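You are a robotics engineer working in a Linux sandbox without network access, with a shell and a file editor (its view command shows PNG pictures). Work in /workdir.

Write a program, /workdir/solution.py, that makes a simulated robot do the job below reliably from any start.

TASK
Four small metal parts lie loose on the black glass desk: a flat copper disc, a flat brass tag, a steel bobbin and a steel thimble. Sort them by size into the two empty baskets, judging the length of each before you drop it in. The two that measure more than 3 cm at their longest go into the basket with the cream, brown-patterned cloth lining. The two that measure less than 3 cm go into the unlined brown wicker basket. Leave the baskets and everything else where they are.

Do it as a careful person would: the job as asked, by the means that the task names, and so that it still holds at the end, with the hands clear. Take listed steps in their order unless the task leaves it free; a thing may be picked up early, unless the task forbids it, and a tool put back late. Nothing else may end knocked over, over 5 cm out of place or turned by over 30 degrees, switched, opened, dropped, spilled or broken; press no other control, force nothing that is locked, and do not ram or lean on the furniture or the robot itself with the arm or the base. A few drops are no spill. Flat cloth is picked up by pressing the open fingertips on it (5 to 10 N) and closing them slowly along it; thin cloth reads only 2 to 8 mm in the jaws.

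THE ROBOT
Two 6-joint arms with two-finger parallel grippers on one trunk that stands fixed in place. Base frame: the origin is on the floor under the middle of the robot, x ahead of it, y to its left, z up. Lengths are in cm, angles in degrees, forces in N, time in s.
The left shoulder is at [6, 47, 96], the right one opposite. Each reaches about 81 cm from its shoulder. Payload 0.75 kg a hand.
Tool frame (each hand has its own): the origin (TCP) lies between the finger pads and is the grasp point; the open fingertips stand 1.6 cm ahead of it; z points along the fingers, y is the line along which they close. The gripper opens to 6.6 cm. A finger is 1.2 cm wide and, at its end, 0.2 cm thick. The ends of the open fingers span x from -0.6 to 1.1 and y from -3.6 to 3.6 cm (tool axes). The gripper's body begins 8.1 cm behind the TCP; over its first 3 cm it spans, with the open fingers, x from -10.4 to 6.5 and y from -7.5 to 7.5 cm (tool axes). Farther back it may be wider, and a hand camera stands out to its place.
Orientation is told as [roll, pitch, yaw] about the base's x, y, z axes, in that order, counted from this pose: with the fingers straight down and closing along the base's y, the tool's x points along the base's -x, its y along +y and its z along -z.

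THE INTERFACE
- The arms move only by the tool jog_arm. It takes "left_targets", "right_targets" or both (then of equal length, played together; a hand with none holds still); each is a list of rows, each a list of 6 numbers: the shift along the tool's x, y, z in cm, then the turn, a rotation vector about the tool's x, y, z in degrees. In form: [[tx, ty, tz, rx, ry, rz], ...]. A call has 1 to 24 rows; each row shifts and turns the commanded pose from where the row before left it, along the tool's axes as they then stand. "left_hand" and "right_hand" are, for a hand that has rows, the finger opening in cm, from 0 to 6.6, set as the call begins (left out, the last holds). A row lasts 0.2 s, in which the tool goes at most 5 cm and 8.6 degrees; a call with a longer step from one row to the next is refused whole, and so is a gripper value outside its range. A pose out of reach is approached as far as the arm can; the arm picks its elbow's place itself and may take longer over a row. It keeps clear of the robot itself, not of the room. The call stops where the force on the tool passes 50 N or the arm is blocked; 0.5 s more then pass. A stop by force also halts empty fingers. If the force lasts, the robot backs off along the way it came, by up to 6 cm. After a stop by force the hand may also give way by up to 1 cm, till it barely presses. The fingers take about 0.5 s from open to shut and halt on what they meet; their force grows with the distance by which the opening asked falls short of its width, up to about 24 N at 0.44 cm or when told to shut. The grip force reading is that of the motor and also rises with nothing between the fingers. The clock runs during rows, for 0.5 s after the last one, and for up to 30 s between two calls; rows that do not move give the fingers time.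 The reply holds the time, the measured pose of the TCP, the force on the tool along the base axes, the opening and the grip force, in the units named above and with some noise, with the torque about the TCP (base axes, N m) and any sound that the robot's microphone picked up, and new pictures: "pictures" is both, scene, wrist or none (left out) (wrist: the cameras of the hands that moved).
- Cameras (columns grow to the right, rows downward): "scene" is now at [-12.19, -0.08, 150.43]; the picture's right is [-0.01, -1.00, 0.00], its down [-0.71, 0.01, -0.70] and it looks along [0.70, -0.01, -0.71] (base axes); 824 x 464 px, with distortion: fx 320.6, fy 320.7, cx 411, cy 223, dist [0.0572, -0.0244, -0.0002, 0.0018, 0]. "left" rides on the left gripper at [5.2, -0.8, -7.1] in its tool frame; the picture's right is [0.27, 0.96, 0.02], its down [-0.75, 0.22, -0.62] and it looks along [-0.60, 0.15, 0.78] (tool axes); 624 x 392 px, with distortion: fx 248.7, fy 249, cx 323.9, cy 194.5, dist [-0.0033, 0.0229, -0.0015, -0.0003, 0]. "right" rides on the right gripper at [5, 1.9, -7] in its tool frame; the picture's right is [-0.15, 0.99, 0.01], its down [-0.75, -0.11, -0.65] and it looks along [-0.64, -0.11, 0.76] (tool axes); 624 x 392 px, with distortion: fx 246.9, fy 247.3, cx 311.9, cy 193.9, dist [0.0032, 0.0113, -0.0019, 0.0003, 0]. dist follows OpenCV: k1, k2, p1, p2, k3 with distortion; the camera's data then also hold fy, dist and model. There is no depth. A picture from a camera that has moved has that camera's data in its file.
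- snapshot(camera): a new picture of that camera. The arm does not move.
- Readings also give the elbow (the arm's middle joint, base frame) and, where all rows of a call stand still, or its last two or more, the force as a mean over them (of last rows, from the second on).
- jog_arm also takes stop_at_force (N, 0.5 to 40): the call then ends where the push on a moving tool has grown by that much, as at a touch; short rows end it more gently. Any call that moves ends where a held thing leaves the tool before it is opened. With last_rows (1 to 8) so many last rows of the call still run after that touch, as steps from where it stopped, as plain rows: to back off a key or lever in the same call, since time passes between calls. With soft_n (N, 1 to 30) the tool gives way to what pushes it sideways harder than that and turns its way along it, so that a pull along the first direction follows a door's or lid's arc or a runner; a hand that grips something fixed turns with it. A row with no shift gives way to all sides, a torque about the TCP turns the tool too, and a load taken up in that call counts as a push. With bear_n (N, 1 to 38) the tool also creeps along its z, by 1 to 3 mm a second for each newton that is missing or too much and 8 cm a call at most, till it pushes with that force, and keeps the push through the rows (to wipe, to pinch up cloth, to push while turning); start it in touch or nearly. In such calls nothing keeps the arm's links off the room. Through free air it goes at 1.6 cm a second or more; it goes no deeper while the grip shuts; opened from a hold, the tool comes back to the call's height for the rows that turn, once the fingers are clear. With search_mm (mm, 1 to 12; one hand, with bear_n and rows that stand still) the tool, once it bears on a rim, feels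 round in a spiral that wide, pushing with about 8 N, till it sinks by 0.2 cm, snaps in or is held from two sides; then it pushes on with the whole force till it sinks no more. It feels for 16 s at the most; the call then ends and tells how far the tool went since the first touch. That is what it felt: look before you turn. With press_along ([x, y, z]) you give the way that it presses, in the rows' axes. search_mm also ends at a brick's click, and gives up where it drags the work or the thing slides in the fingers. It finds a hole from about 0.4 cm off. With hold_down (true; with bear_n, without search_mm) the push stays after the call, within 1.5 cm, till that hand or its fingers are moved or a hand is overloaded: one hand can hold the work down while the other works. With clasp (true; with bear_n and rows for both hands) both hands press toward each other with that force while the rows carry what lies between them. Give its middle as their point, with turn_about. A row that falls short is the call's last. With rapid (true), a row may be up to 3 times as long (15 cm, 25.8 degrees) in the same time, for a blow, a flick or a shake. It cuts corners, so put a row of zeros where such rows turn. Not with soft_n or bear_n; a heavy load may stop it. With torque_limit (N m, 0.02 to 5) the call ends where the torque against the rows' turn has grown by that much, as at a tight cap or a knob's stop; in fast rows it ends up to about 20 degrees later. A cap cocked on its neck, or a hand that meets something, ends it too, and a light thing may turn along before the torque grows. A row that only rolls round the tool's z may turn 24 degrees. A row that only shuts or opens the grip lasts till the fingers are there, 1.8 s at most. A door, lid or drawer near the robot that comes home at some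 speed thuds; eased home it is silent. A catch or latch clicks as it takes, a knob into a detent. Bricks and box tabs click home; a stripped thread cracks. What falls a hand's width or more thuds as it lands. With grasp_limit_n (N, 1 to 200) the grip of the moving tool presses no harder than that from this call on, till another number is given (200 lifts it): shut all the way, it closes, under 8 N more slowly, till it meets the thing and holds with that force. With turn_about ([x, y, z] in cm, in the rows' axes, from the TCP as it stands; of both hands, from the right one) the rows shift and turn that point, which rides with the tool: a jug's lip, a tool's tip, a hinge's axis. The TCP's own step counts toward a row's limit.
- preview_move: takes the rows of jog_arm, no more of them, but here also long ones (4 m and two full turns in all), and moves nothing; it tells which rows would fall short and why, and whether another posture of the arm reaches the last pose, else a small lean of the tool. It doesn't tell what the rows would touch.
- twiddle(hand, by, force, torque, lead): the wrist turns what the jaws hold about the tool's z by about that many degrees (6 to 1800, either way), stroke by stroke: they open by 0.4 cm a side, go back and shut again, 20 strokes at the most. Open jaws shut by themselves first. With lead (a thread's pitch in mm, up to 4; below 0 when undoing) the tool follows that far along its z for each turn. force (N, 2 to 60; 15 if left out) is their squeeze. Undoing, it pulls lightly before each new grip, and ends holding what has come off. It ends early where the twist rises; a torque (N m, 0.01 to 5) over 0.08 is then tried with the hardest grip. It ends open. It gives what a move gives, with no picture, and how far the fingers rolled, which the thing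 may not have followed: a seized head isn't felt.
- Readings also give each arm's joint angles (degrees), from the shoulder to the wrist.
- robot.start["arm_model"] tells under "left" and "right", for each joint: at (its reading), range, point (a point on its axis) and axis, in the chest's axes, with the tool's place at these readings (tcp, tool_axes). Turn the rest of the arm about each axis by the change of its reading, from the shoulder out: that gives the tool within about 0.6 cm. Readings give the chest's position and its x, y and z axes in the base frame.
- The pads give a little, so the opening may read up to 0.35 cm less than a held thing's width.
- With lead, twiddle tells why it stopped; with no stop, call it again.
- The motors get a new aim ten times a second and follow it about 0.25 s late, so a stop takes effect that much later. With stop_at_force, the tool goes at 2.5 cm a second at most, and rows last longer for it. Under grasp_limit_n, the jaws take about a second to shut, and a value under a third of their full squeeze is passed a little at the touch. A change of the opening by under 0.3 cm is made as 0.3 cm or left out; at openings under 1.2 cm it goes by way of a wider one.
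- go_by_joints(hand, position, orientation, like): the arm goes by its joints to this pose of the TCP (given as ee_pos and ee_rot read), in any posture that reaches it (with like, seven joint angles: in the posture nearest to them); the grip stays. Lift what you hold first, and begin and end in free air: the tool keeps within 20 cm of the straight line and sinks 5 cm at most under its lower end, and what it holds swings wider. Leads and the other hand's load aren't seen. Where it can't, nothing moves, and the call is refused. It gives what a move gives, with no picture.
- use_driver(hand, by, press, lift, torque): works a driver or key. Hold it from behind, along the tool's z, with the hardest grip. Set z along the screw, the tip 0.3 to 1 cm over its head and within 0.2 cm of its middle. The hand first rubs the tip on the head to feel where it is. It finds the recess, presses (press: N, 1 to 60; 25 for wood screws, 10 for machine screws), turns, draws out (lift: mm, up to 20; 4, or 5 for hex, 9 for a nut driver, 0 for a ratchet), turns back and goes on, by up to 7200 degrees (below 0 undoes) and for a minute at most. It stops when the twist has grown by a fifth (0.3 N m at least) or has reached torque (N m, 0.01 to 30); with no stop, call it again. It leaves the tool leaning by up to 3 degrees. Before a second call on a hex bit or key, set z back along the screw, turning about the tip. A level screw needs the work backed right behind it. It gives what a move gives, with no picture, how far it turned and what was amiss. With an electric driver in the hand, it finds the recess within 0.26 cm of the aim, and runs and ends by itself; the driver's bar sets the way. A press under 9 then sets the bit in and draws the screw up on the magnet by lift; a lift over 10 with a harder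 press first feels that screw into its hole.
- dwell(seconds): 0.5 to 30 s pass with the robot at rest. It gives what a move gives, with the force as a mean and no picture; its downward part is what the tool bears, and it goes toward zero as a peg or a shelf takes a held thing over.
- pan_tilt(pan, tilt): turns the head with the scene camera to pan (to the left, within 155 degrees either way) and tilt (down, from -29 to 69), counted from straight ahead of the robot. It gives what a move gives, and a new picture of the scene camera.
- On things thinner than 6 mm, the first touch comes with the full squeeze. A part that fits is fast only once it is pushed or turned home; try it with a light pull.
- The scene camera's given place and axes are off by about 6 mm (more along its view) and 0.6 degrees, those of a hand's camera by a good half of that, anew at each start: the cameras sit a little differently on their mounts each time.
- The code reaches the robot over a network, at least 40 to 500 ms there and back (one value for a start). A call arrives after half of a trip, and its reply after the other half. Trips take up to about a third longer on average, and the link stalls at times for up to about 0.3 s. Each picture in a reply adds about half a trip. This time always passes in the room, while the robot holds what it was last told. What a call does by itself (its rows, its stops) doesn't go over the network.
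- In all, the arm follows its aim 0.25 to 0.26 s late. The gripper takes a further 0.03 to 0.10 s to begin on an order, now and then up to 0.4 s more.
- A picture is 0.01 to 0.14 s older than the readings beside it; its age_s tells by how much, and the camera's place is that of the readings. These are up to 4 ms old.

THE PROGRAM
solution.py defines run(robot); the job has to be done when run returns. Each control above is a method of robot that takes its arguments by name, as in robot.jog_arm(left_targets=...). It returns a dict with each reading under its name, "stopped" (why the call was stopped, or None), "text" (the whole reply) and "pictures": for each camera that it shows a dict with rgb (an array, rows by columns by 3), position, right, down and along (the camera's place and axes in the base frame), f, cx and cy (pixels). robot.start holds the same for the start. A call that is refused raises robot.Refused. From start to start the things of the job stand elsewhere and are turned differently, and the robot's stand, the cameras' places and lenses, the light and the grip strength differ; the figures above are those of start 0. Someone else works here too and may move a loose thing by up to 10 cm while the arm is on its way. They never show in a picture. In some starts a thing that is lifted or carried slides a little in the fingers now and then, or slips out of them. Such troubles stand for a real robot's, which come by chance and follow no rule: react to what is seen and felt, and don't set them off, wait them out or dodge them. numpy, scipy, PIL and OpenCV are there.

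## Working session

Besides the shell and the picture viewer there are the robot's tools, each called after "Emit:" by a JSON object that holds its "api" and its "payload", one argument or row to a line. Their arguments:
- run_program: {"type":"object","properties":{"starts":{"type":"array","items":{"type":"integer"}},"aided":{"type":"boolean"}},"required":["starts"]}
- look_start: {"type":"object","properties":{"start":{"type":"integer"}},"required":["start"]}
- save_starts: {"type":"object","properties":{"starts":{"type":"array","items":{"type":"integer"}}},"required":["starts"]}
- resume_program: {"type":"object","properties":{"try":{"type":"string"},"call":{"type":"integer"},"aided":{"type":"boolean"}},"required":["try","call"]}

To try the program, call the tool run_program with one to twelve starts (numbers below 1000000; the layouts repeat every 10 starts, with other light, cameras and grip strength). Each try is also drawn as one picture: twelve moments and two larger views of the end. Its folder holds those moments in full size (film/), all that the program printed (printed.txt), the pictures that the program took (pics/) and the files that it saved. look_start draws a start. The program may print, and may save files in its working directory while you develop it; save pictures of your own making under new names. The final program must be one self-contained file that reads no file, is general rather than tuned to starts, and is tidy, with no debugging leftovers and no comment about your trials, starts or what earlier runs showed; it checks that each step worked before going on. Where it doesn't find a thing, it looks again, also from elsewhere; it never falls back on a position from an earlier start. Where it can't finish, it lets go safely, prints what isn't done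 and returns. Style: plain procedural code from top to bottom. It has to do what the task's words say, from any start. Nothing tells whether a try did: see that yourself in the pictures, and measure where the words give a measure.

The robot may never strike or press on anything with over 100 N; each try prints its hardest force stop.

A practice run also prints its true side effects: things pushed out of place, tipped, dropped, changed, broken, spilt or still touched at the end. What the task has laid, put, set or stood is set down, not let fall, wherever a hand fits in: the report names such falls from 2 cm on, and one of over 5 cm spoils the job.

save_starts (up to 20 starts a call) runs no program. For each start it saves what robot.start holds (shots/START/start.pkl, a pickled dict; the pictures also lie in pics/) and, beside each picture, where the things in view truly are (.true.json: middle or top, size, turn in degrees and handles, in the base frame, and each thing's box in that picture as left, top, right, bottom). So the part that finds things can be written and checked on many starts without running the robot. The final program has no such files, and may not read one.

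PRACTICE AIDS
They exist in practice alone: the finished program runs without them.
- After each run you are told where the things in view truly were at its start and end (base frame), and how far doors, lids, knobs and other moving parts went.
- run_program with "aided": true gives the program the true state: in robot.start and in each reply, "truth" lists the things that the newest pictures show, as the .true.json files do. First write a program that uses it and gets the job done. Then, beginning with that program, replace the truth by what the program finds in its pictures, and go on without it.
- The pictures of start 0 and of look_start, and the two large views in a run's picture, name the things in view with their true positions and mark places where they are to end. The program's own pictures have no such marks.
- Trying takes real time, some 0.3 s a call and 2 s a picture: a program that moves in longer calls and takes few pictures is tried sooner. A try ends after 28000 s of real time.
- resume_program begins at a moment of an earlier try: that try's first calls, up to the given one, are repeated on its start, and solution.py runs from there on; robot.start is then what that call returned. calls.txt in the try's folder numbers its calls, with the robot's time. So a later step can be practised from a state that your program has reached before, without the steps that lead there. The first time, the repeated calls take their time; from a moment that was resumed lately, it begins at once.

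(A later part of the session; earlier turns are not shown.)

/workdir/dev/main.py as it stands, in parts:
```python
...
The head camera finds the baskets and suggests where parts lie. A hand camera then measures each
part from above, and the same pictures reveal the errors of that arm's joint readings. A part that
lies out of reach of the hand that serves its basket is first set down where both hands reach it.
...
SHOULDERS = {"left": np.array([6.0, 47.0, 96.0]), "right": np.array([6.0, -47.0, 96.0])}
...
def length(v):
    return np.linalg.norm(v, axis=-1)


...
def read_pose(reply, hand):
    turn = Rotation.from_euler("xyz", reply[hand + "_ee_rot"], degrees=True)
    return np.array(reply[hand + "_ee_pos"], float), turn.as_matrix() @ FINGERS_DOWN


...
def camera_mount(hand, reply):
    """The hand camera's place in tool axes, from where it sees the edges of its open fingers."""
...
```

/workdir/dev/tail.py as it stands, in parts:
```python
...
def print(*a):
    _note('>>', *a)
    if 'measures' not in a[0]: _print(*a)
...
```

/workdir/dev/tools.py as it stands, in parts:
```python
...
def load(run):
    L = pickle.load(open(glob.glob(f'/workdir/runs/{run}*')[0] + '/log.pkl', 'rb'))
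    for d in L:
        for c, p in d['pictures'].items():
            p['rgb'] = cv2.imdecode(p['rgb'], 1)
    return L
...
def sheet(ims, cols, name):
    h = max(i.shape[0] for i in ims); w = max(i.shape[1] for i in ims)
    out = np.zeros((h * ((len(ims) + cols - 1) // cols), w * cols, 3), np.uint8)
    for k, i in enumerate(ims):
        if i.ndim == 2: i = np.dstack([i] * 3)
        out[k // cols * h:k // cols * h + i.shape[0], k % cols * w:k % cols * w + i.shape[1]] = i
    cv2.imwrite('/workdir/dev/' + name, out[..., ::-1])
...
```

Emit:
{"api": "run_program", "payload": {
  "starts": [1,2,3,4,5,6,7,8,9,20],
  "aided": true
}}

```text
start 1: the program ran to its end; ended at 627 s after 282 calls; force stops 0; side effects: none; picture: runs/008_start1/film.png
truly, at the start (base frame, cm): thimble middle [61.7, 3.8, 79.6], turned -70.0 degrees; wicker basket middle [62.4, -15.2, 84.5], turned -19.0 degrees; steel bobbin middle [49.1, 4.8, 79.1], turned -12.0 degrees; brass fob middle [42.7, 17.2, 78.7], turned 88.0 degrees; lined basket middle [77.3, 28.8, 83.0], turned -178.0 degrees; copper disc middle [50.2, 21.5, 78.7], turned 42.0 degrees
truly, at the end (base frame, cm): wicker basket middle [62.4, -15.2, 84.5], turned -19.0 degrees; steel bobbin middle [43.8, 5.0, 79.1], turned -13.0 degrees; brass fob middle [75.7, 29.3, 79.2], turned -171.0 degrees; lined basket middle [77.3, 28.8, 83.0], turned -178.0 degrees
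Looking again, because the part no longer shows where it was.
Looking again, because a basket has been moved.
Looking again, because a basket has been moved.
Looking again, because a basket has been moved.
Looking again, because a basket has been moved.
Looking again, because a basket has been moved.
Looking again, because a basket has been moved.
Looking again, because a basket has been moved.
Looking again, because a basket has been moved.
Looking again, because a basket has been moved.
Not done: only 1 of 2 parts are known to be in the wicker basket.
283 calls 153 pics

start 2: the program ran to its end; ended at 390 s after 150 calls; force stops 0; side effects: none; picture: runs/008_start2/film.png
truly, at the start (base frame, cm): thimble middle [63.5, 6.3, 79.6], turned -172.0 degrees; wicker basket middle [64.1, -10.2, 84.6], turned 10.0 degrees; steel bobbin middle [41.1, -7.2, 79.2], turned -139.0 degrees; brass fob middle [44.3, -0.1, 78.8], turned -166.0 degrees; lined basket middle [66.1, 23.7, 83.0], turned -45.0 degrees; copper disc middle [46.7, 24.6, 78.7], turned 84.0 degrees
truly, at the end (base frame, cm): thimble middle [63.5, 6.3, 79.6], turned -172.0 degrees; wicker basket middle [64.1, -10.2, 84.6], turned 10.0 degrees; steel bobbin middle [66.6, -7.4, 79.6], turned 57.0 degrees; brass fob middle [44.3, -0.1, 78.8], turned -166.0 degrees; lined basket middle [66.1, 23.7, 83.0], turned -45.0 degrees; copper disc middle [63.4, 27.0, 79.2], turned -139.0 degrees
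Looking again, because a basket has been moved.
Looking again, because a basket has been moved.
Looking again, because a basket has been moved.
Looking again, because a basket has been moved.
Looking again, because a basket has been moved.
Looking again, because a basket has been moved.
Looking again, because a basket has been moved.
Looking again, because a basket has been moved.
Looking again, because a basket has been moved.
Looking again, because a basket has been moved.
Looking again, because a basket has been moved.
Looking again, because a basket has been moved.
Not done: only 1 of 2 parts are known to be in the lined basket.
Not done: only 1 of 2 parts are known to be in the wicker basket.
151 calls 93 pics

start 3: the program ran to its end; ended at 643 s after 253 calls; force stops 0; side effects: none; picture: runs/008_start3/film.png
truly, at the start (base frame, cm): thimble middle [66.4, 18.6, 80.0], turned 118.0 degrees; wicker basket middle [63.3, -15.7, 84.6], turned -21.0 degrees; steel bobbin middle [41.1, 18.5, 79.4], turned -54.0 degrees; brass fob middle [44.8, 8.9, 79.0], turned 22.0 degrees; lined basket middle [63.9, 30.4, 83.1], turned 2.0 degrees; copper disc middle [47.3, 32.8, 78.9], turned 114.0 degrees
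truly, at the end (base frame, cm): thimble middle [66.4, 18.6, 80.0], turned 118.0 degrees; wicker basket middle [63.3, -15.7, 84.6], turned -21.0 degrees; steel bobbin middle [48.3, 18.6, 79.4], turned -54.0 degrees; brass fob middle [67.0, 34.8, 79.4], turned -132.0 degrees; lined basket middle [63.8, 30.8, 83.1], turned 2.0 degrees; copper disc middle [47.3, 32.8, 78.9], turned 114.0 degrees
Looking again, because a basket has been moved.
Looking again, because a basket has been moved.
Looking again, because a basket has been moved.
Looking again, because a basket has been moved.
Looking again, because a basket has been moved.
Looking again, because a basket has been moved.
Looking again, because a basket has been moved.
Looking again, because a basket has been moved.
Looking again, because a basket has been moved.
Looking again, because a basket has been moved.
Looking again, because a basket has been moved.
Looking again, because a basket has been moved.
Looking again, because the part has left the fingers on the way.
Not done: only 1 of 2 parts are known to be in the lined basket.
Not done: only 0 of 2 parts are known to be in the wicker basket.
254 calls 151 pics

start 4: the program ran to its end; ended at 513 s after 228 calls; force stops 0; side effects: none; picture: runs/008_start4/film.png
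truly, at the start (base frame, cm): thimble middle [63.3, 5.5, 78.7], turned 86.0 degrees; wicker basket middle [62.0, -17.5, 83.6], turned 90.0 degrees; steel bobbin middle [38.5, 0.6, 78.2], turned 180.0 degrees; brass fob middle [49.9, 16.6, 77.8], turned 36.0 degrees; lined basket middle [71.2, 20.9, 82.1], turned 179.0 degrees; copper disc middle [52.5, 1.3, 77.8], turned 138.0 degrees
truly, at the end (base frame, cm): thimble middle [52.7, -21.1, 78.9], turned -46.0 degrees; wicker basket middle [62.0, -17.5, 83.6], turned 90.0 degrees; steel bobbin middle [63.6, -12.3, 78.6], turned 90.0 degrees; lined basket middle [71.2, 20.9, 82.1], turned 179.0 degrees
Looking again, because the part no longer shows where it was.
229 calls 99 pics

start 5: the program ran to its end; ended at 635 s after 239 calls; force stops 0; side effects: none; picture: runs/008_start5/film.png
truly, at the start (base frame, cm): thimble middle [62.3, 3.7, 78.6], turned 76.0 degrees; wicker basket middle [73.8, -15.0, 83.1], turned -44.0 degrees; steel bobbin middle [42.3, 2.2, 78.0], turned -166.0 degrees; brass fob middle [52.5, 27.4, 77.6], turned 72.0 degrees; lined basket middle [73.2, 31.3, 81.6], turned -168.0 degrees; copper disc middle [62.2, 8.8, 77.6], turned -10.0 degrees
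truly, at the end (base frame, cm): wicker basket middle [73.8, -15.0, 83.1], turned -44.0 degrees; brass fob middle [74.1, 30.0, 78.1], turned -113.0 degrees; lined basket middle [73.2, 31.3, 81.6], turned -168.0 degrees
Looking again, because a basket has been moved.
Looking again, because the part has left the fingers on the way.
Not done: only 1 of 2 parts are known to be in the lined basket.
240 calls 121 pics

start 6: the program ran to its end; ended at 505 s after 210 calls; force stops 0; side effects: none; picture: runs/008_start6/film.png
truly, at the start (base frame, cm): thimble middle [51.4, 40.6, 79.6], turned 145.0 degrees; wicker basket middle [64.1, 20.2, 84.4], turned -97.0 degrees; steel bobbin middle [30.9, 48.8, 79.2], turned -162.0 degrees; brass fob middle [51.5, 51.6, 78.8], turned -129.0 degrees; lined basket middle [65.8, 68.4, 83.0], turned -178.0 degrees; copper disc middle [41.4, 72.6, 78.7], turned -40.0 degrees
truly, at the end (base frame, cm): wicker basket middle [64.1, 20.2, 84.4], turned -97.0 degrees; steel bobbin middle [72.4, 23.3, 80.0], turned 169.0 degrees; brass fob middle [51.5, 51.6, 78.8], turned -129.0 degrees; lined basket middle [65.8, 68.4, 83.0], turned -178.0 degrees
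Looking again, because the part no longer shows where it was.
Not done: only 1 of 2 parts are known to be in the lined basket.
211 calls 124 pics

start 7: the program ran to its end; ended at 541 s after 241 calls; force stops 0; side effects: none; picture: runs/008_start7/film.png
truly, at the start (base frame, cm): thimble middle [55.9, 14.4, 79.5], turned -99.0 degrees; wicker basket middle [59.1, -15.1, 84.2], turned -62.0 degrees; steel bobbin middle [39.4, -12.0, 79.1], turned -1.0 degrees; brass fob middle [43.1, 3.5, 78.7], turned 22.0 degrees; lined basket middle [60.9, 32.2, 82.7], turned 137.0 degrees; copper disc middle [40.5, 13.0, 78.6], turned 51.0 degrees
truly, at the end (base frame, cm): thimble middle [42.4, 0.0, 79.5], turned -116.0 degrees; wicker basket middle [65.4, -13.4, 84.2], turned -62.0 degrees; brass fob middle [59.9, 32.9, 79.3], turned 131.0 degrees; lined basket middle [60.9, 32.2, 82.7], turned 137.0 degrees; copper disc middle [63.1, 32.6, 79.0], turned 99.0 degrees
Looking again, because a basket has been moved.
Looking again, because a basket has been moved.
Looking again, because a basket has been moved.
Looking again, because a basket has been moved.
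Looking again, because a basket has been moved.
Looking again, because a basket has been moved.
Looking again, because a basket has been moved.
Looking again, because a basket has been moved.
Looking again, because a basket has been moved.
Looking again, because a basket has been moved.
Not done: only 1 of 2 parts are known to be in the wicker basket.
242 calls 119 pics

start 8: the program ran to its end; ended at 1056 s after 378 calls; force stops 0; side effects: none; picture: runs/008_start8/film.png
truly, at the start (base frame, cm): thimble middle [66.0, 12.4, 79.2], turned 104.0 degrees; wicker basket middle [67.2, -9.5, 83.6], turned 39.0 degrees; steel bobbin middle [43.5, 1.8, 78.7], turned -17.0 degrees; brass fob middle [55.6, 16.6, 78.3], turned -91.0 degrees; lined basket middle [69.3, 28.1, 82.1], turned -96.0 degrees; copper disc middle [61.8, 9.4, 78.3], turned -122.0 degrees
truly, at the end (base frame, cm): thimble middle [66.0, 12.4, 79.2], turned 104.0 degrees; wicker basket middle [67.2, -9.5, 83.6], turned 39.0 degrees; steel bobbin middle [43.5, 1.8, 78.7], turned -17.0 degrees; brass fob middle [55.6, 16.6, 78.3], turned -91.0 degrees; lined basket middle [69.3, 28.1, 82.1], turned -96.0 degrees; copper disc middle [61.8, 9.4, 78.3], turned -122.0 degrees
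Looking again, because a basket has been moved.
Looking again, because a basket has been moved.
Looking again, because a basket has been moved.
Looking again, because the fingers met something above the desk.
Looking again, because the fingers met something above the desk.
Looking again, because the fingers met something above the desk.
Looking again, because the fingers met something above the desk.
Looking again, because the fingers met something above the desk.
Looking again, because the fingers met something above the desk.
Looking again, because the fingers met something above the desk.
Looking again, because the fingers met something above the desk.
Looking again, because the part no longer shows where it was.
Looking again, because the fingers met something above the desk.
Looking again, because the fingers met something above the desk.
Not done: only 0 of 2 parts are known to be in the lined basket.
Not done: only 0 of 2 parts are known to be in the wicker basket.
379 calls 226 pics

start 9: the program ran to its end; ended at 567 s after 253 calls; force stops 0; side effects: none; picture: runs/008_start9/film.png
truly, at the start (base frame, cm): thimble middle [52.8, 0.4, 79.4], turned 122.0 degrees; wicker basket middle [55.9, -18.6, 84.0], turned 26.0 degrees; steel bobbin middle [32.2, -14.3, 78.8], turned -100.0 degrees; brass fob middle [42.3, 11.6, 78.4], turned -54.0 degrees; lined basket middle [61.7, 21.5, 82.5], turned -146.0 degrees; copper disc middle [36.0, 3.8, 78.3], turned -63.0 degrees
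truly, at the end (base frame, cm): thimble middle [56.9, -18.9, 79.8], turned 112.0 degrees; wicker basket middle [55.9, -18.6, 84.0], turned 26.0 degrees; steel bobbin middle [59.7, -16.5, 79.2], turned -170.0 degrees; brass fob middle [60.3, 24.2, 79.0], turned 119.0 degrees; lined basket middle [61.7, 21.5, 82.5], turned -146.0 degrees; copper disc middle [58.0, 23.5, 78.8], turned -45.0 degrees
Looking again, because a basket has been moved.
Looking again, because a basket has been moved.
Looking again, because a basket has been moved.
Looking again, because a basket has been moved.
Looking again, because the part has left the fingers on the way.
254 calls 119 pics

start 20: the program ran to its end; ended at 448 s after 192 calls; force stops 0; side effects: none; picture: runs/008_start20/film.png
truly, at the start (base frame, cm): thimble middle [53.8, -1.1, 79.3], turned 122.0 degrees; wicker basket middle [66.0, -12.0, 83.9], turned 179.0 degrees; steel bobbin middle [39.0, 6.1, 78.7], turned 23.0 degrees; brass fob middle [35.9, 28.4, 78.3], turned -2.0 degrees; lined basket middle [60.0, 28.3, 82.4], turned -103.0 degrees; copper disc middle [46.4, 8.4, 78.3], turned -78.0 degrees
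truly, at the end (base frame, cm): wicker basket middle [66.0, -12.0, 83.9], turned 179.0 degrees; steel bobbin middle [70.6, -10.7, 79.1], turned 176.0 degrees; brass fob middle [59.3, 26.4, 78.7], turned 141.0 degrees; lined basket middle [60.0, 28.3, 82.4], turned -103.0 degrees; copper disc middle [58.8, 29.4, 79.0], turned -127.0 degrees
Looking again, because a basket has been moved.
Looking again, because the part no longer shows where it was.
193 calls 94 pics
```

```bash
cd /workdir && for s in 1 2 3 5 7 8 9 20; do echo == $s; grep -h "moved? True" runs/008_start$s/notes.txt | head -4; done; echo; grep -H "TRUE MOVE" runs/008_start*/notes.txt | grep -v "TRUE MOVE locate" | cut -c10-170 | head -30; grep -H STOP runs/008_start*/notes.txt | cut -c10-150
```

```text
== 1
201   moved? True [0.88, 0.51] lined [ 0.26 -0.06] q0.89 wicker [-4.66  2.8 ] q0.51
207   moved? True [0.58, 0.96] lined [-2.7   1.18] q0.58 wicker [0.16 0.2 ] q0.96
221   moved? True [0.89, 0.52] lined [ 0.39 -0.03] q0.89 wicker [-4.55  2.76] q0.52
227   moved? True [0.6, 0.96] lined [-2.71  0.96] q0.60 wicker [0.18 0.18] q0.96
== 2
 83   moved? True [0.71, 0.86] lined [0.02 2.69] q0.71 wicker [0.64 1.14] q0.95
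 89   moved? True [0.71, 0.93] lined [0.22 2.95] q0.71 wicker [0.64 1.14] q0.95
 95   moved? True [0.7, 0.9] lined [0.07 2.78] q0.70 wicker [0.64 1.14] q0.95
101   moved? True [0.68, 0.93] lined [0.17 2.85] q0.68 wicker [0.67 1.12] q0.95
== 3
 15   moved? True [0.62, 0.98] lined [8.17 3.56] q0.62 wicker [2.72 0.9 ] q0.98
 23   moved? True [0.62, 0.98] lined [7.86 3.45] q0.62 wicker [2.76 0.89] q0.98
 39   moved? True [0.64, 0.82] lined [7.28 3.03] q0.64 wicker [0.45 1.95] q0.98
 57   moved? True [0.64, 0.98] lined [7.14 3.  ] q0.64 wicker [0.92 2.04] q0.98
== 5
 15   moved? True [0.79, 0.25] lined [2.25 0.46] q0.79 wicker [0.76 0.51] q0.94
== 7
 14   moved? True [0.72, 0.64] lined [1.21 0.95] q0.83 wicker [1.15 1.  ] q0.64
137   moved? True [0.72, 0.96] lined [0.8  2.58] q0.72 wicker [0.32 0.75] q0.97
152   moved? True [0.68, 0.96] lined [-2.33 -0.  ] q0.68 wicker [0.31 0.58] q0.97
204   moved? True [0.65, 0.96] lined [-2.51  0.08] q0.65 wicker [0.3  0.76] q0.97
== 8
 21   moved? True [0.94, 0.2] lined [ 1.67 -0.26] q0.94 wicker [-1.69  0.81] q0.93
 36   moved? True [0.94, -0.09] lined [-0.06 -0.77] q0.94 wicker [0.05 0.71] q0.92
 57   moved? True [0.5, 0.47] lined [-0.08 -0.76] q0.94 wicker [ 8.52 -3.86] q0.47
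== 9
112   moved? True [0.71, 0.91] lined [-5.34 -1.37] q0.71 wicker [-0.65  1.27] q0.92
159   moved? True [0.63, 0.92] lined [-1.86 -1.29] q0.63 wicker [-0.66  1.27] q0.92
165   moved? True [0.63, 0.92] lined [-1.82 -0.85] q0.63 wicker [-0.66  1.26] q0.92
171   moved? True [0.66, 0.92] lined [-2.09 -0.47] q0.66 wicker [-0.66  1.26] q0.92
== 20
 17   moved? True [0.66, 0.96] lined [-1.39 -0.44] q0.66 wicker [-1.54  0.49] q0.96

start1/notes.txt: 98    TRUE MOVE inspect/measure steel bobbin [49.1, 4.8, 79.1] [43.8, 5.0, 79.1] [2.1, 2.1, 1.2] -13.00
start20/notes.txt: 32    TRUE MOVE pick_up brass fob [35.9, 28.4, 78.3] [38.2, 21.5, 78.3] [6.0, 2.6, 0.4] -2.00
start3/notes.txt:  9    TRUE MOVE inspect/measure steel bobbin [41.1, 18.5, 79.4] [45.0, 18.5, 79.4] [2.1, 2.1, 1.2] -54.00
start3/notes.txt: 12    TRUE MOVE inspect steel bobbin [45.0, 18.5, 79.4] [48.3, 18.6, 79.4] [2.1, 2.1, 1.2] -54.00
start4/notes.txt: 98    TRUE MOVE pick_up copper disc [52.5, 1.3, 77.8] [55.8, 5.5, 77.8] [3.6, 3.6, 0.3] 137.00
start5/notes.txt: 86    TRUE MOVE put_in_basket brass fob [72.6, 29.9, 94.8] [74.1, 30.0, 78.1] [6.0, 2.6, 0.4] -113.00
start5/notes.txt: 95    TRUE MOVE inspect/measure thimble [62.3, 3.7, 78.6] [57.0, -2.0, 78.6] [2.0, 2.0, 2.3] 76.00
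start7/notes.txt:  8    TRUE MOVE inspect/measure wicker basket [59.1, -15.1, 84.2] [65.4, -13.4, 84.2] [19.0, 24.0, 11.5] -62.00
start3/notes.txt:213    STOP put_in_basket/rise stopped in row 5 (left hand): the held thing left the tool; the commanded pose i
start5/notes.txt: 86    STOP put_in_basket stopped in row 12 (left hand): the held thing left the tool; the commanded pose 
start6/notes.txt:192    STOP put_in_basket stopped in row 5 (left hand): the held thing left the tool; the commanded pose i
start9/notes.txt: 65    STOP put_in_basket stopped in row 7 (left hand): the held thing left the tool; the commanded pose i
start9/notes.txt:203    STOP put_in_basket/rise stopped in row 5 (right hand): the held thing left the tool; the commanded pose 
```

```bash
cd /workdir && grep -v "moved? False" runs/008_start8/notes.txt | sed -n 28,62p | cut -c1-150; echo; grep -v "moved? False\|cal \|refined\|release\|grasp" runs/008_start6/notes.txt | tail -62 | cut -c1-110 | head -45
```

```text
 29 inspect left [45.   1.5] steel bobbin [-0.57  0.05] 2.31 2.25 0
 29   grasp left [83.  8. -1.] gap 6.22 price 0.26 t 0.10
 29   grasp right [-108.   15.    1.] gap 5.48 price 0.54 t 0.14
 29   release left tipz 12.91 lean 51.13 roll -12.27 gap 1.62 t 0.82
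 29   release right tipz 8.55 lean 31.47 roll -4.88 gap 1.61 t 0.79
 34   sight [ 0.25 -0.19] 2.24 2.12 h 19.28
 35   sight [-0.16  0.06] 2.00 1.94 h 17.46
 36   moved? True [0.94, -0.09] lined [-0.06 -0.77] q0.94 wicker [0.05 0.71] q0.92
 36 >> Looking again, because a basket has been moved.
 38 head lined [-0.08 -0.76] q0.94 wicker [-0.68 -0.27] q0.92
 40   sight [ 0.12 -0.12] 2.38 2.25 h 17.64
 41   sight [-0.03  0.03] 2.31 2.19 h 19.22
 43   sight [0.03 0.  ] 2.31 2.25 h 7.58
 43     cal steel bobbin [-0.54 -0.01] desk -0.03 [-0.   0.2 -0.5  1.2  2.7 -1.5]
 43   refined lined [-0.08 -0.76] q0.94 wicker [-0.68  0.03] q0.92
 43 inspect left [43.75  1.5 ] steel bobbin [-0.54 -0.01] 2.30 2.25 0
 43   grasp left [84.  9. -0.] gap 6.39 price 0.27 t 0.09
 43   grasp right [-110.   14.    1.] gap 5.33 price 0.54 t 0.16
 43   release left tipz 12.92 lean 52.39 roll 20.36 gap 1.62 t 0.83
 43   release right tipz 7.82 lean 32.48 roll -5.21 gap 1.61 t 0.81
 49   sight [-0.2  -0.02] 2.25 2.21 h 17.56
 50   sight [-0.09  0.22] 2.19 2.19 h 19.36
 52   sight [-0.22  0.06] 2.06 2.00 h 7.74
 52     cal steel bobbin [-0.25  1.65] desk -0.85 [-0.6 -0.3 -1.   3.   1.7  1.5]
 52   refined lined [-0.08 -0.76] q0.94 wicker [-0.68 -0.27] q0.92
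 52 inspect right [42.96  1.79] steel bobbin [-0.25  1.65] 2.19 2.12 0
 52   grasp right [-142.   19.   -0.] gap 6.99 price 0.51 t 0.14
 52 >> A part measures 2.2 cm: it belongs in the wicker basket.
 57   moved? True [0.5, 0.47] lined [-0.08 -0.76] q0.94 wicker [ 8.52 -3.86] q0.47
 57 >> Looking again, because a basket has been moved.
 63 head lined [ 0.81 -0.5 ] q0.94 wicker [ 0.14 -0.38] q0.93
 65   sight [ 0.11 -0.23] 2.43 2.30 h 17.55
 66   sight [-0.05  0.02] 2.30 2.25 h 19.06
 68   sight [0.   0.03] 2.38 2.31 h 7.65
 68     cal steel bobbin [-0.58  0.07] desk -0.11 [-0.   0.2 -0.5  1.4  2.8 -1.9]

116   false shape [51.2  51.72] 6.08 2.82 brass fob [-0.3   0.12]
116 inspect left [49.25 57.  ] None
119 inspect left [54.  29.5] None
120 inspect left [57.   80.25] None
121 inspect left [24.  71.5] None
122 inspect left [66.  46.5] None
123 inspect left [58.5 43.5] None
125 inspect left [63. 54.] None
127 inspect left [66.  37.5] None
128 inspect left [76.5 42. ] None
129 inspect left [70.5 57. ] None
132 inspect left [51.  40.5] None
134 inspect left [57. 60.] None
136 inspect left [81.  52.5] None
137 inspect left [84. 45.] None
138 inspect left [78. 60.] None
140   sight [0.09 0.07] 6.08 2.81 h 18.92
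141   sight [0.26 0.2 ] 6.07 2.81 h 18.73
143   sight MISS h 7.57
143   false shape [51.03 51.5 ] 6.10 2.76 brass fob [-0.47 -0.1 ]
143 inspect left [43.5 46.5] None
146 inspect left [46.5 33. ] None
147 inspect left [40.5 39. ] None
148 inspect left [40.5 54. ] None
151 inspect left [48. 24.] None
153   sight [0.05 0.14] 3.71 3.67 h 19.11
154   sight [0.   0.31] 3.75 3.62 h 18.74
156   sight MISS h 7.34
156   false shape [41.09 72.44] 3.69 3.62 copper disc [-0.31 -0.16]
156 inspect left [42. 63.] None
159 inspect left [34.5 46.5] None
160 inspect left [39. 30.] None
161 inspect left [51.  16.5] None
162 inspect left [34.5 60. ] None
163 inspect left [33. 36.] None
164 inspect left [40.5 21. ] None
165 inspect left [28.5 52.5] None
168   sight [-0.19 -0.06] 3.62 3.62 h 18.13
169   sight [-0.06  0.  ] 3.75 3.75 h 18.68
171   sight [-0.11 -0.1 ] 3.63 3.52 h 7.40
171 inspect left [48.  79.5] copper disc [-0.25  0.14] 3.63 3.52 0
171 >> A part measures 3.6 cm: it belongs in the lined basket.
176   sight [ 0.06 -0.16] 3.62 3.56 h 17.06
177   sight [ 0.06 -0.06] 3.62 3.62 h 10.14
178   sight [ 0.09 -0.13] 3.56 3.50 h 5.04
```

```bash
cd /workdir/dev && grep -H "MISS" ../runs/008_start*/notes.txt | cut -c13-80 | tr '\n' ';'; echo; cat > show.py <<'E'
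import sys
from tools import *
ims=[]; C={}
for a in sys.argv[2:]:
    run,idx=a.split(':')
    L=C.setdefault(run,None) or load(run+'/'); C[run]=L
    for i in idx.split(','):
        cam='scene' if i.endswith('s') else 'left' if i.endswith('l') else 'right' if i.endswith('r') else None
        d=L[int(i.rstrip('slr'))]
        cam=cam or [c for c in d['pictures'] if c!='scene'][0]
        im=d['pictures'][cam]['rgb'].copy()
        if cam=='scene': im=cv2.resize(im[90:316,200:560],(624,392),interpolation=cv2.INTER_CUBIC)
        cv2.putText(im,run[4:]+':'+i,(5,18),0,.6,(0,255,255),2); ims.append(im)
sheet(ims,int(sys.argv[1]),'a.png')
E
python show.py 3 008_start6:116,143,156 008_start8:0r,52,57s
cat > t8.py <<'E'
from tools import *
from main import *
np.set_printoptions(linewidth=200,suppress=True,precision=2)
for s in [1,2,3,4,5,6,7,8,9,20]:
    L=load('008_start%d/'%s)
    for h in SHOULDERS:
        V=[d for d in L if h in d['pictures'] and d[h+'_gripper_width']>6.5][:7]
        p,R=read_pose(V[0],h); c=R.T@(V[0]['pictures'][h]['position']-p)
        M=np.array([camera_mount(h,d)-c for d in V])
        print(s,h,M[0],np.median(M,0),length(M-np.median(M,0)))
E
python t8.py
```

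```text
start1/notes.txt: 51   sight MISS h 5.09;start1/notes.txt: 98   sight MISS h 7.52;start20/notes.txt:  5   sight MISS h 18.12;start20/notes.txt:  6   sight MISS h 18.31;start20/notes.txt: 32   sight MISS h 5.12;start3/notes.txt:  9   sight MISS h 7.66;start4/notes.txt: 98   sight MISS h 4.88;start4/notes.txt:194   sight MISS h 19.27;start6/notes.txt: 42   sight MISS h 18.88;start6/notes.txt: 45   sight MISS h 7.47;start6/notes.txt: 97   sight MISS h 4.95;start6/notes.txt:108   sight MISS h 7.33;start6/notes.txt:116   sight MISS h 7.53;start6/notes.txt:143   sight MISS h 7.57;start6/notes.txt:156   sight MISS h 7.34;start8/notes.txt:316   sight MISS h 5.01;Traceback (most recent call last):
  File "/workdir/dev/show.py", line 6, in <module>
    L=C.setdefault(run,None) or load(run+'/'); C[run]=L
                                ~~~~^^^^^^^^^
  File "/workdir/dev/tools.py", line 4, in load
    L = pickle.load(open(glob.glob(f'/workdir/runs/{run}*')[0] + '/log.pkl', 'rb'))
                    ~~~~^^^^^^^^^^^^^^^^^^^^^^^^^^^^^^^^^^^^^^^^^^^^^^^^^^^^^^^^^^
FileNotFoundError: [Errno 2] No such file or directory: '/workdir/runs/008_start6/film/log.pkl'
Traceback (most recent call last):
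  File "/workdir/dev/t8.py", line 5, in <module>
    L=load('008_start%d/'%s)
  File "/workdir/dev/tools.py", line 4, in load
    L = pickle.load(open(glob.glob(f'/workdir/runs/{run}*')[0] + '/log.pkl', 'rb'))
                    ~~~~^^^^^^^^^^^^^^^^^^^^^^^^^^^^^^^^^^^^^^^^^^^^^^^^^^^^^^^^^^
FileNotFoundError: [Errno 2] No such file or directory: '/workdir/runs/008_start1/film/log.pkl'
```

View /workdir/dev/a.png

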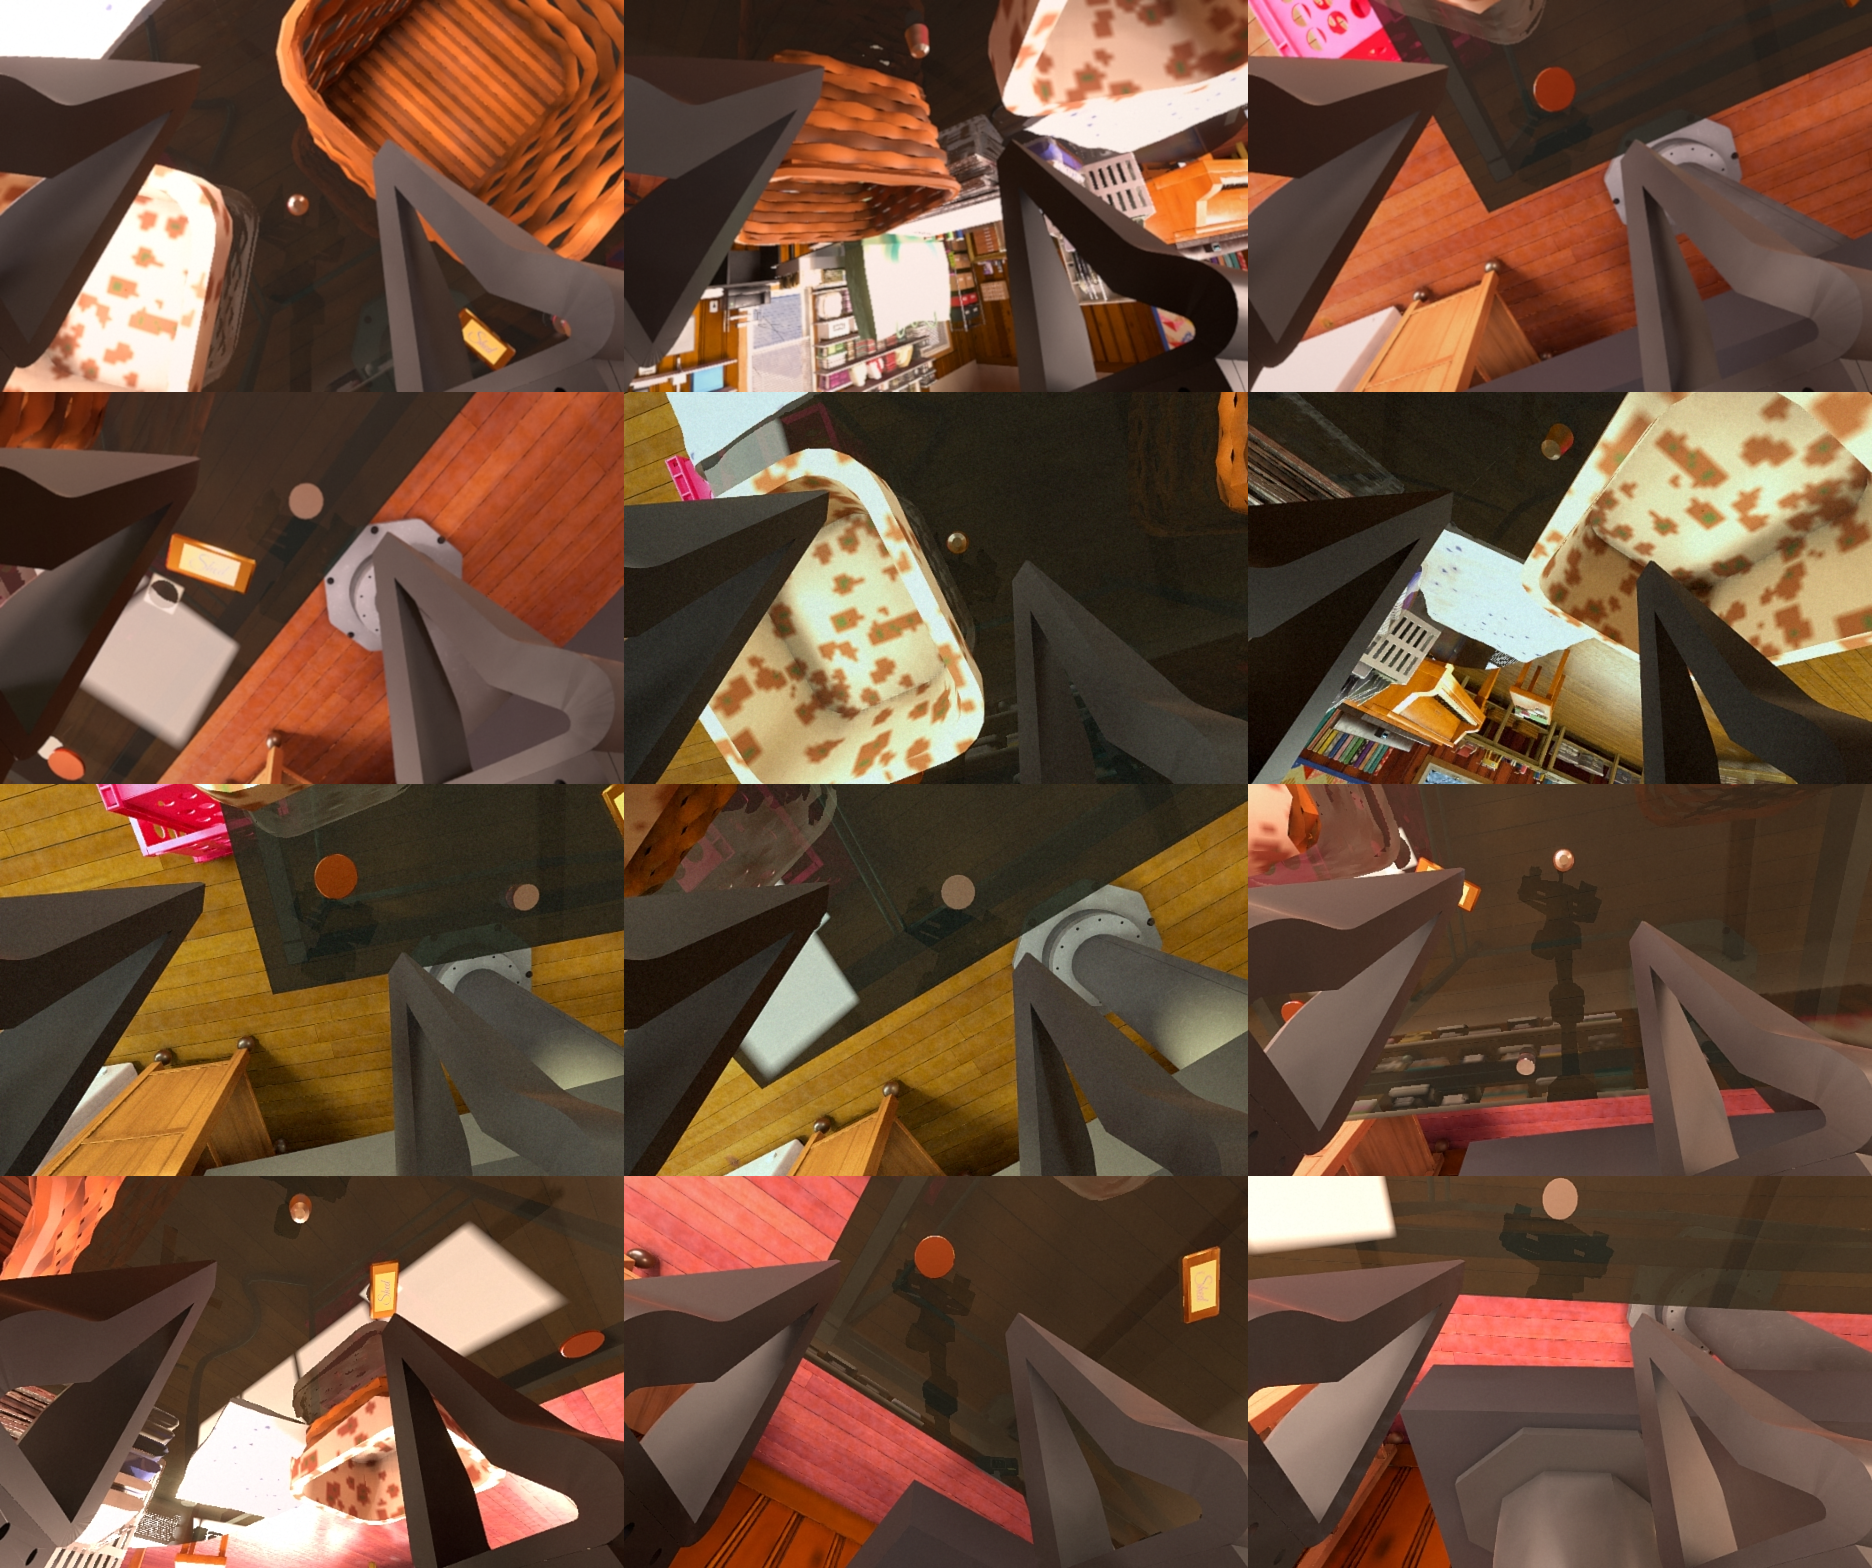

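```bash
cd /workdir/dev && sed -i "s#glob.glob(f'/workdir/runs/{run}\*')\[0\] + '/log.pkl'#f'/workdir/runs/{run}/log.pkl'#" tools.py && python show.py 3 008_start6:116,97,156,42,45 008_start8:0r,52,57s 008_start1:51 008_start20:5 008_start4:194 008_start8:316 && python t8.py
```

```text
1 left [ 0.41  0.01 -0.39] [ 0.41  0.01 -0.39] [0.   1.08 0.01 0.02 0.   0.07 0.03]
1 right [ 0.08 -0.61  0.06] [ 0.1  -0.6   0.04] [0.03 0.01 0.03 0.02 0.02 0.03 0.12]
2 left [ 0.42 -0.16  0.2 ] [ 0.46 -0.14  0.18] [0.05 0.02 0.   0.02 0.01 0.07 0.01]
2 right [ 0.24 -0.07  0.31] [ 0.23 -0.07  0.31] [0.01 0.02 0.01 0.02 0.01]
3 left [0.13 0.05 0.32] [0.14 0.05 0.31] [0.02 0.   0.   0.02 0.01 0.01 0.01]
3 right [ 0.62  0.07 -0.64] [ 0.62  0.07 -0.64] [0.]
4 left [ 0.33 -0.05 -0.36] [ 0.34 -0.04 -0.36] [0.01 0.01 0.   0.01 0.02 0.05 0.05]
4 right [-0.21  0.01 -0.04] [-0.23  0.03  0.03] [0.07 0.01 0.04 0.04 0.01 0.01 0.02]
5 left [0.25 0.03 0.04] [0.26 0.03 0.02] [0.02 0.01 0.02 0.05 0.01 0.02 0.01]
5 right [ 0.86  0.15 -1.  ] [ 0.86  0.15 -1.  ] [0.   0.01 0.   0.   0.   0.01 0.01]
6 left [-0.02 -0.05  0.08] [-0.02 -0.05  0.08] [0.   0.06 0.03 0.01 0.02 0.05 0.03]
6 right [ 0.07 -0.01 -0.12] [ 0.08  0.01 -0.14] [0.02 0.02]
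7 left [-0.2  -0.02 -0.08] [-0.19 -0.02 -0.08] [0.01 0.03 0.04 0.22 0.03 0.02 0.02]
7 right [ 0.12 -0.3  -0.11] [ 0.12 -0.3  -0.08] [0.03 0.01 0.01 1.89 0.01 1.12 0.  ]
8 left [-0.47  0.19  0.39] [-0.46  0.19  0.38] [0.02 0.   0.01 0.01 0.   0.01 0.02]
8 right [-0.34 -0.19  1.77] [ 0.29 -0.07 -0.61] [2.47 0.02 0.03 0.   0.02 0.11 0.02]
9 left [-0.6   0.26  0.8 ] [-0.6   0.27  0.79] [0.02 0.02 1.02 0.   0.   0.02 0.01]
9 right [-0.15 -0.1   0.23] [-0.15 -0.1   0.28] [0.05 0.01 0.02 0.01 0.01 0.04 0.05]
20 left [0.18 0.15 0.02] [0.2  0.15 0.02] [0.02 0.06 0.05 0.01 0.01 0.03 0.02]
20 right [ 0.23 -0.06  0.16] [ 0.22 -0.06  0.2 ] [0.04 0.01 0.01 0.02 0.02 0.04 0.07]
```

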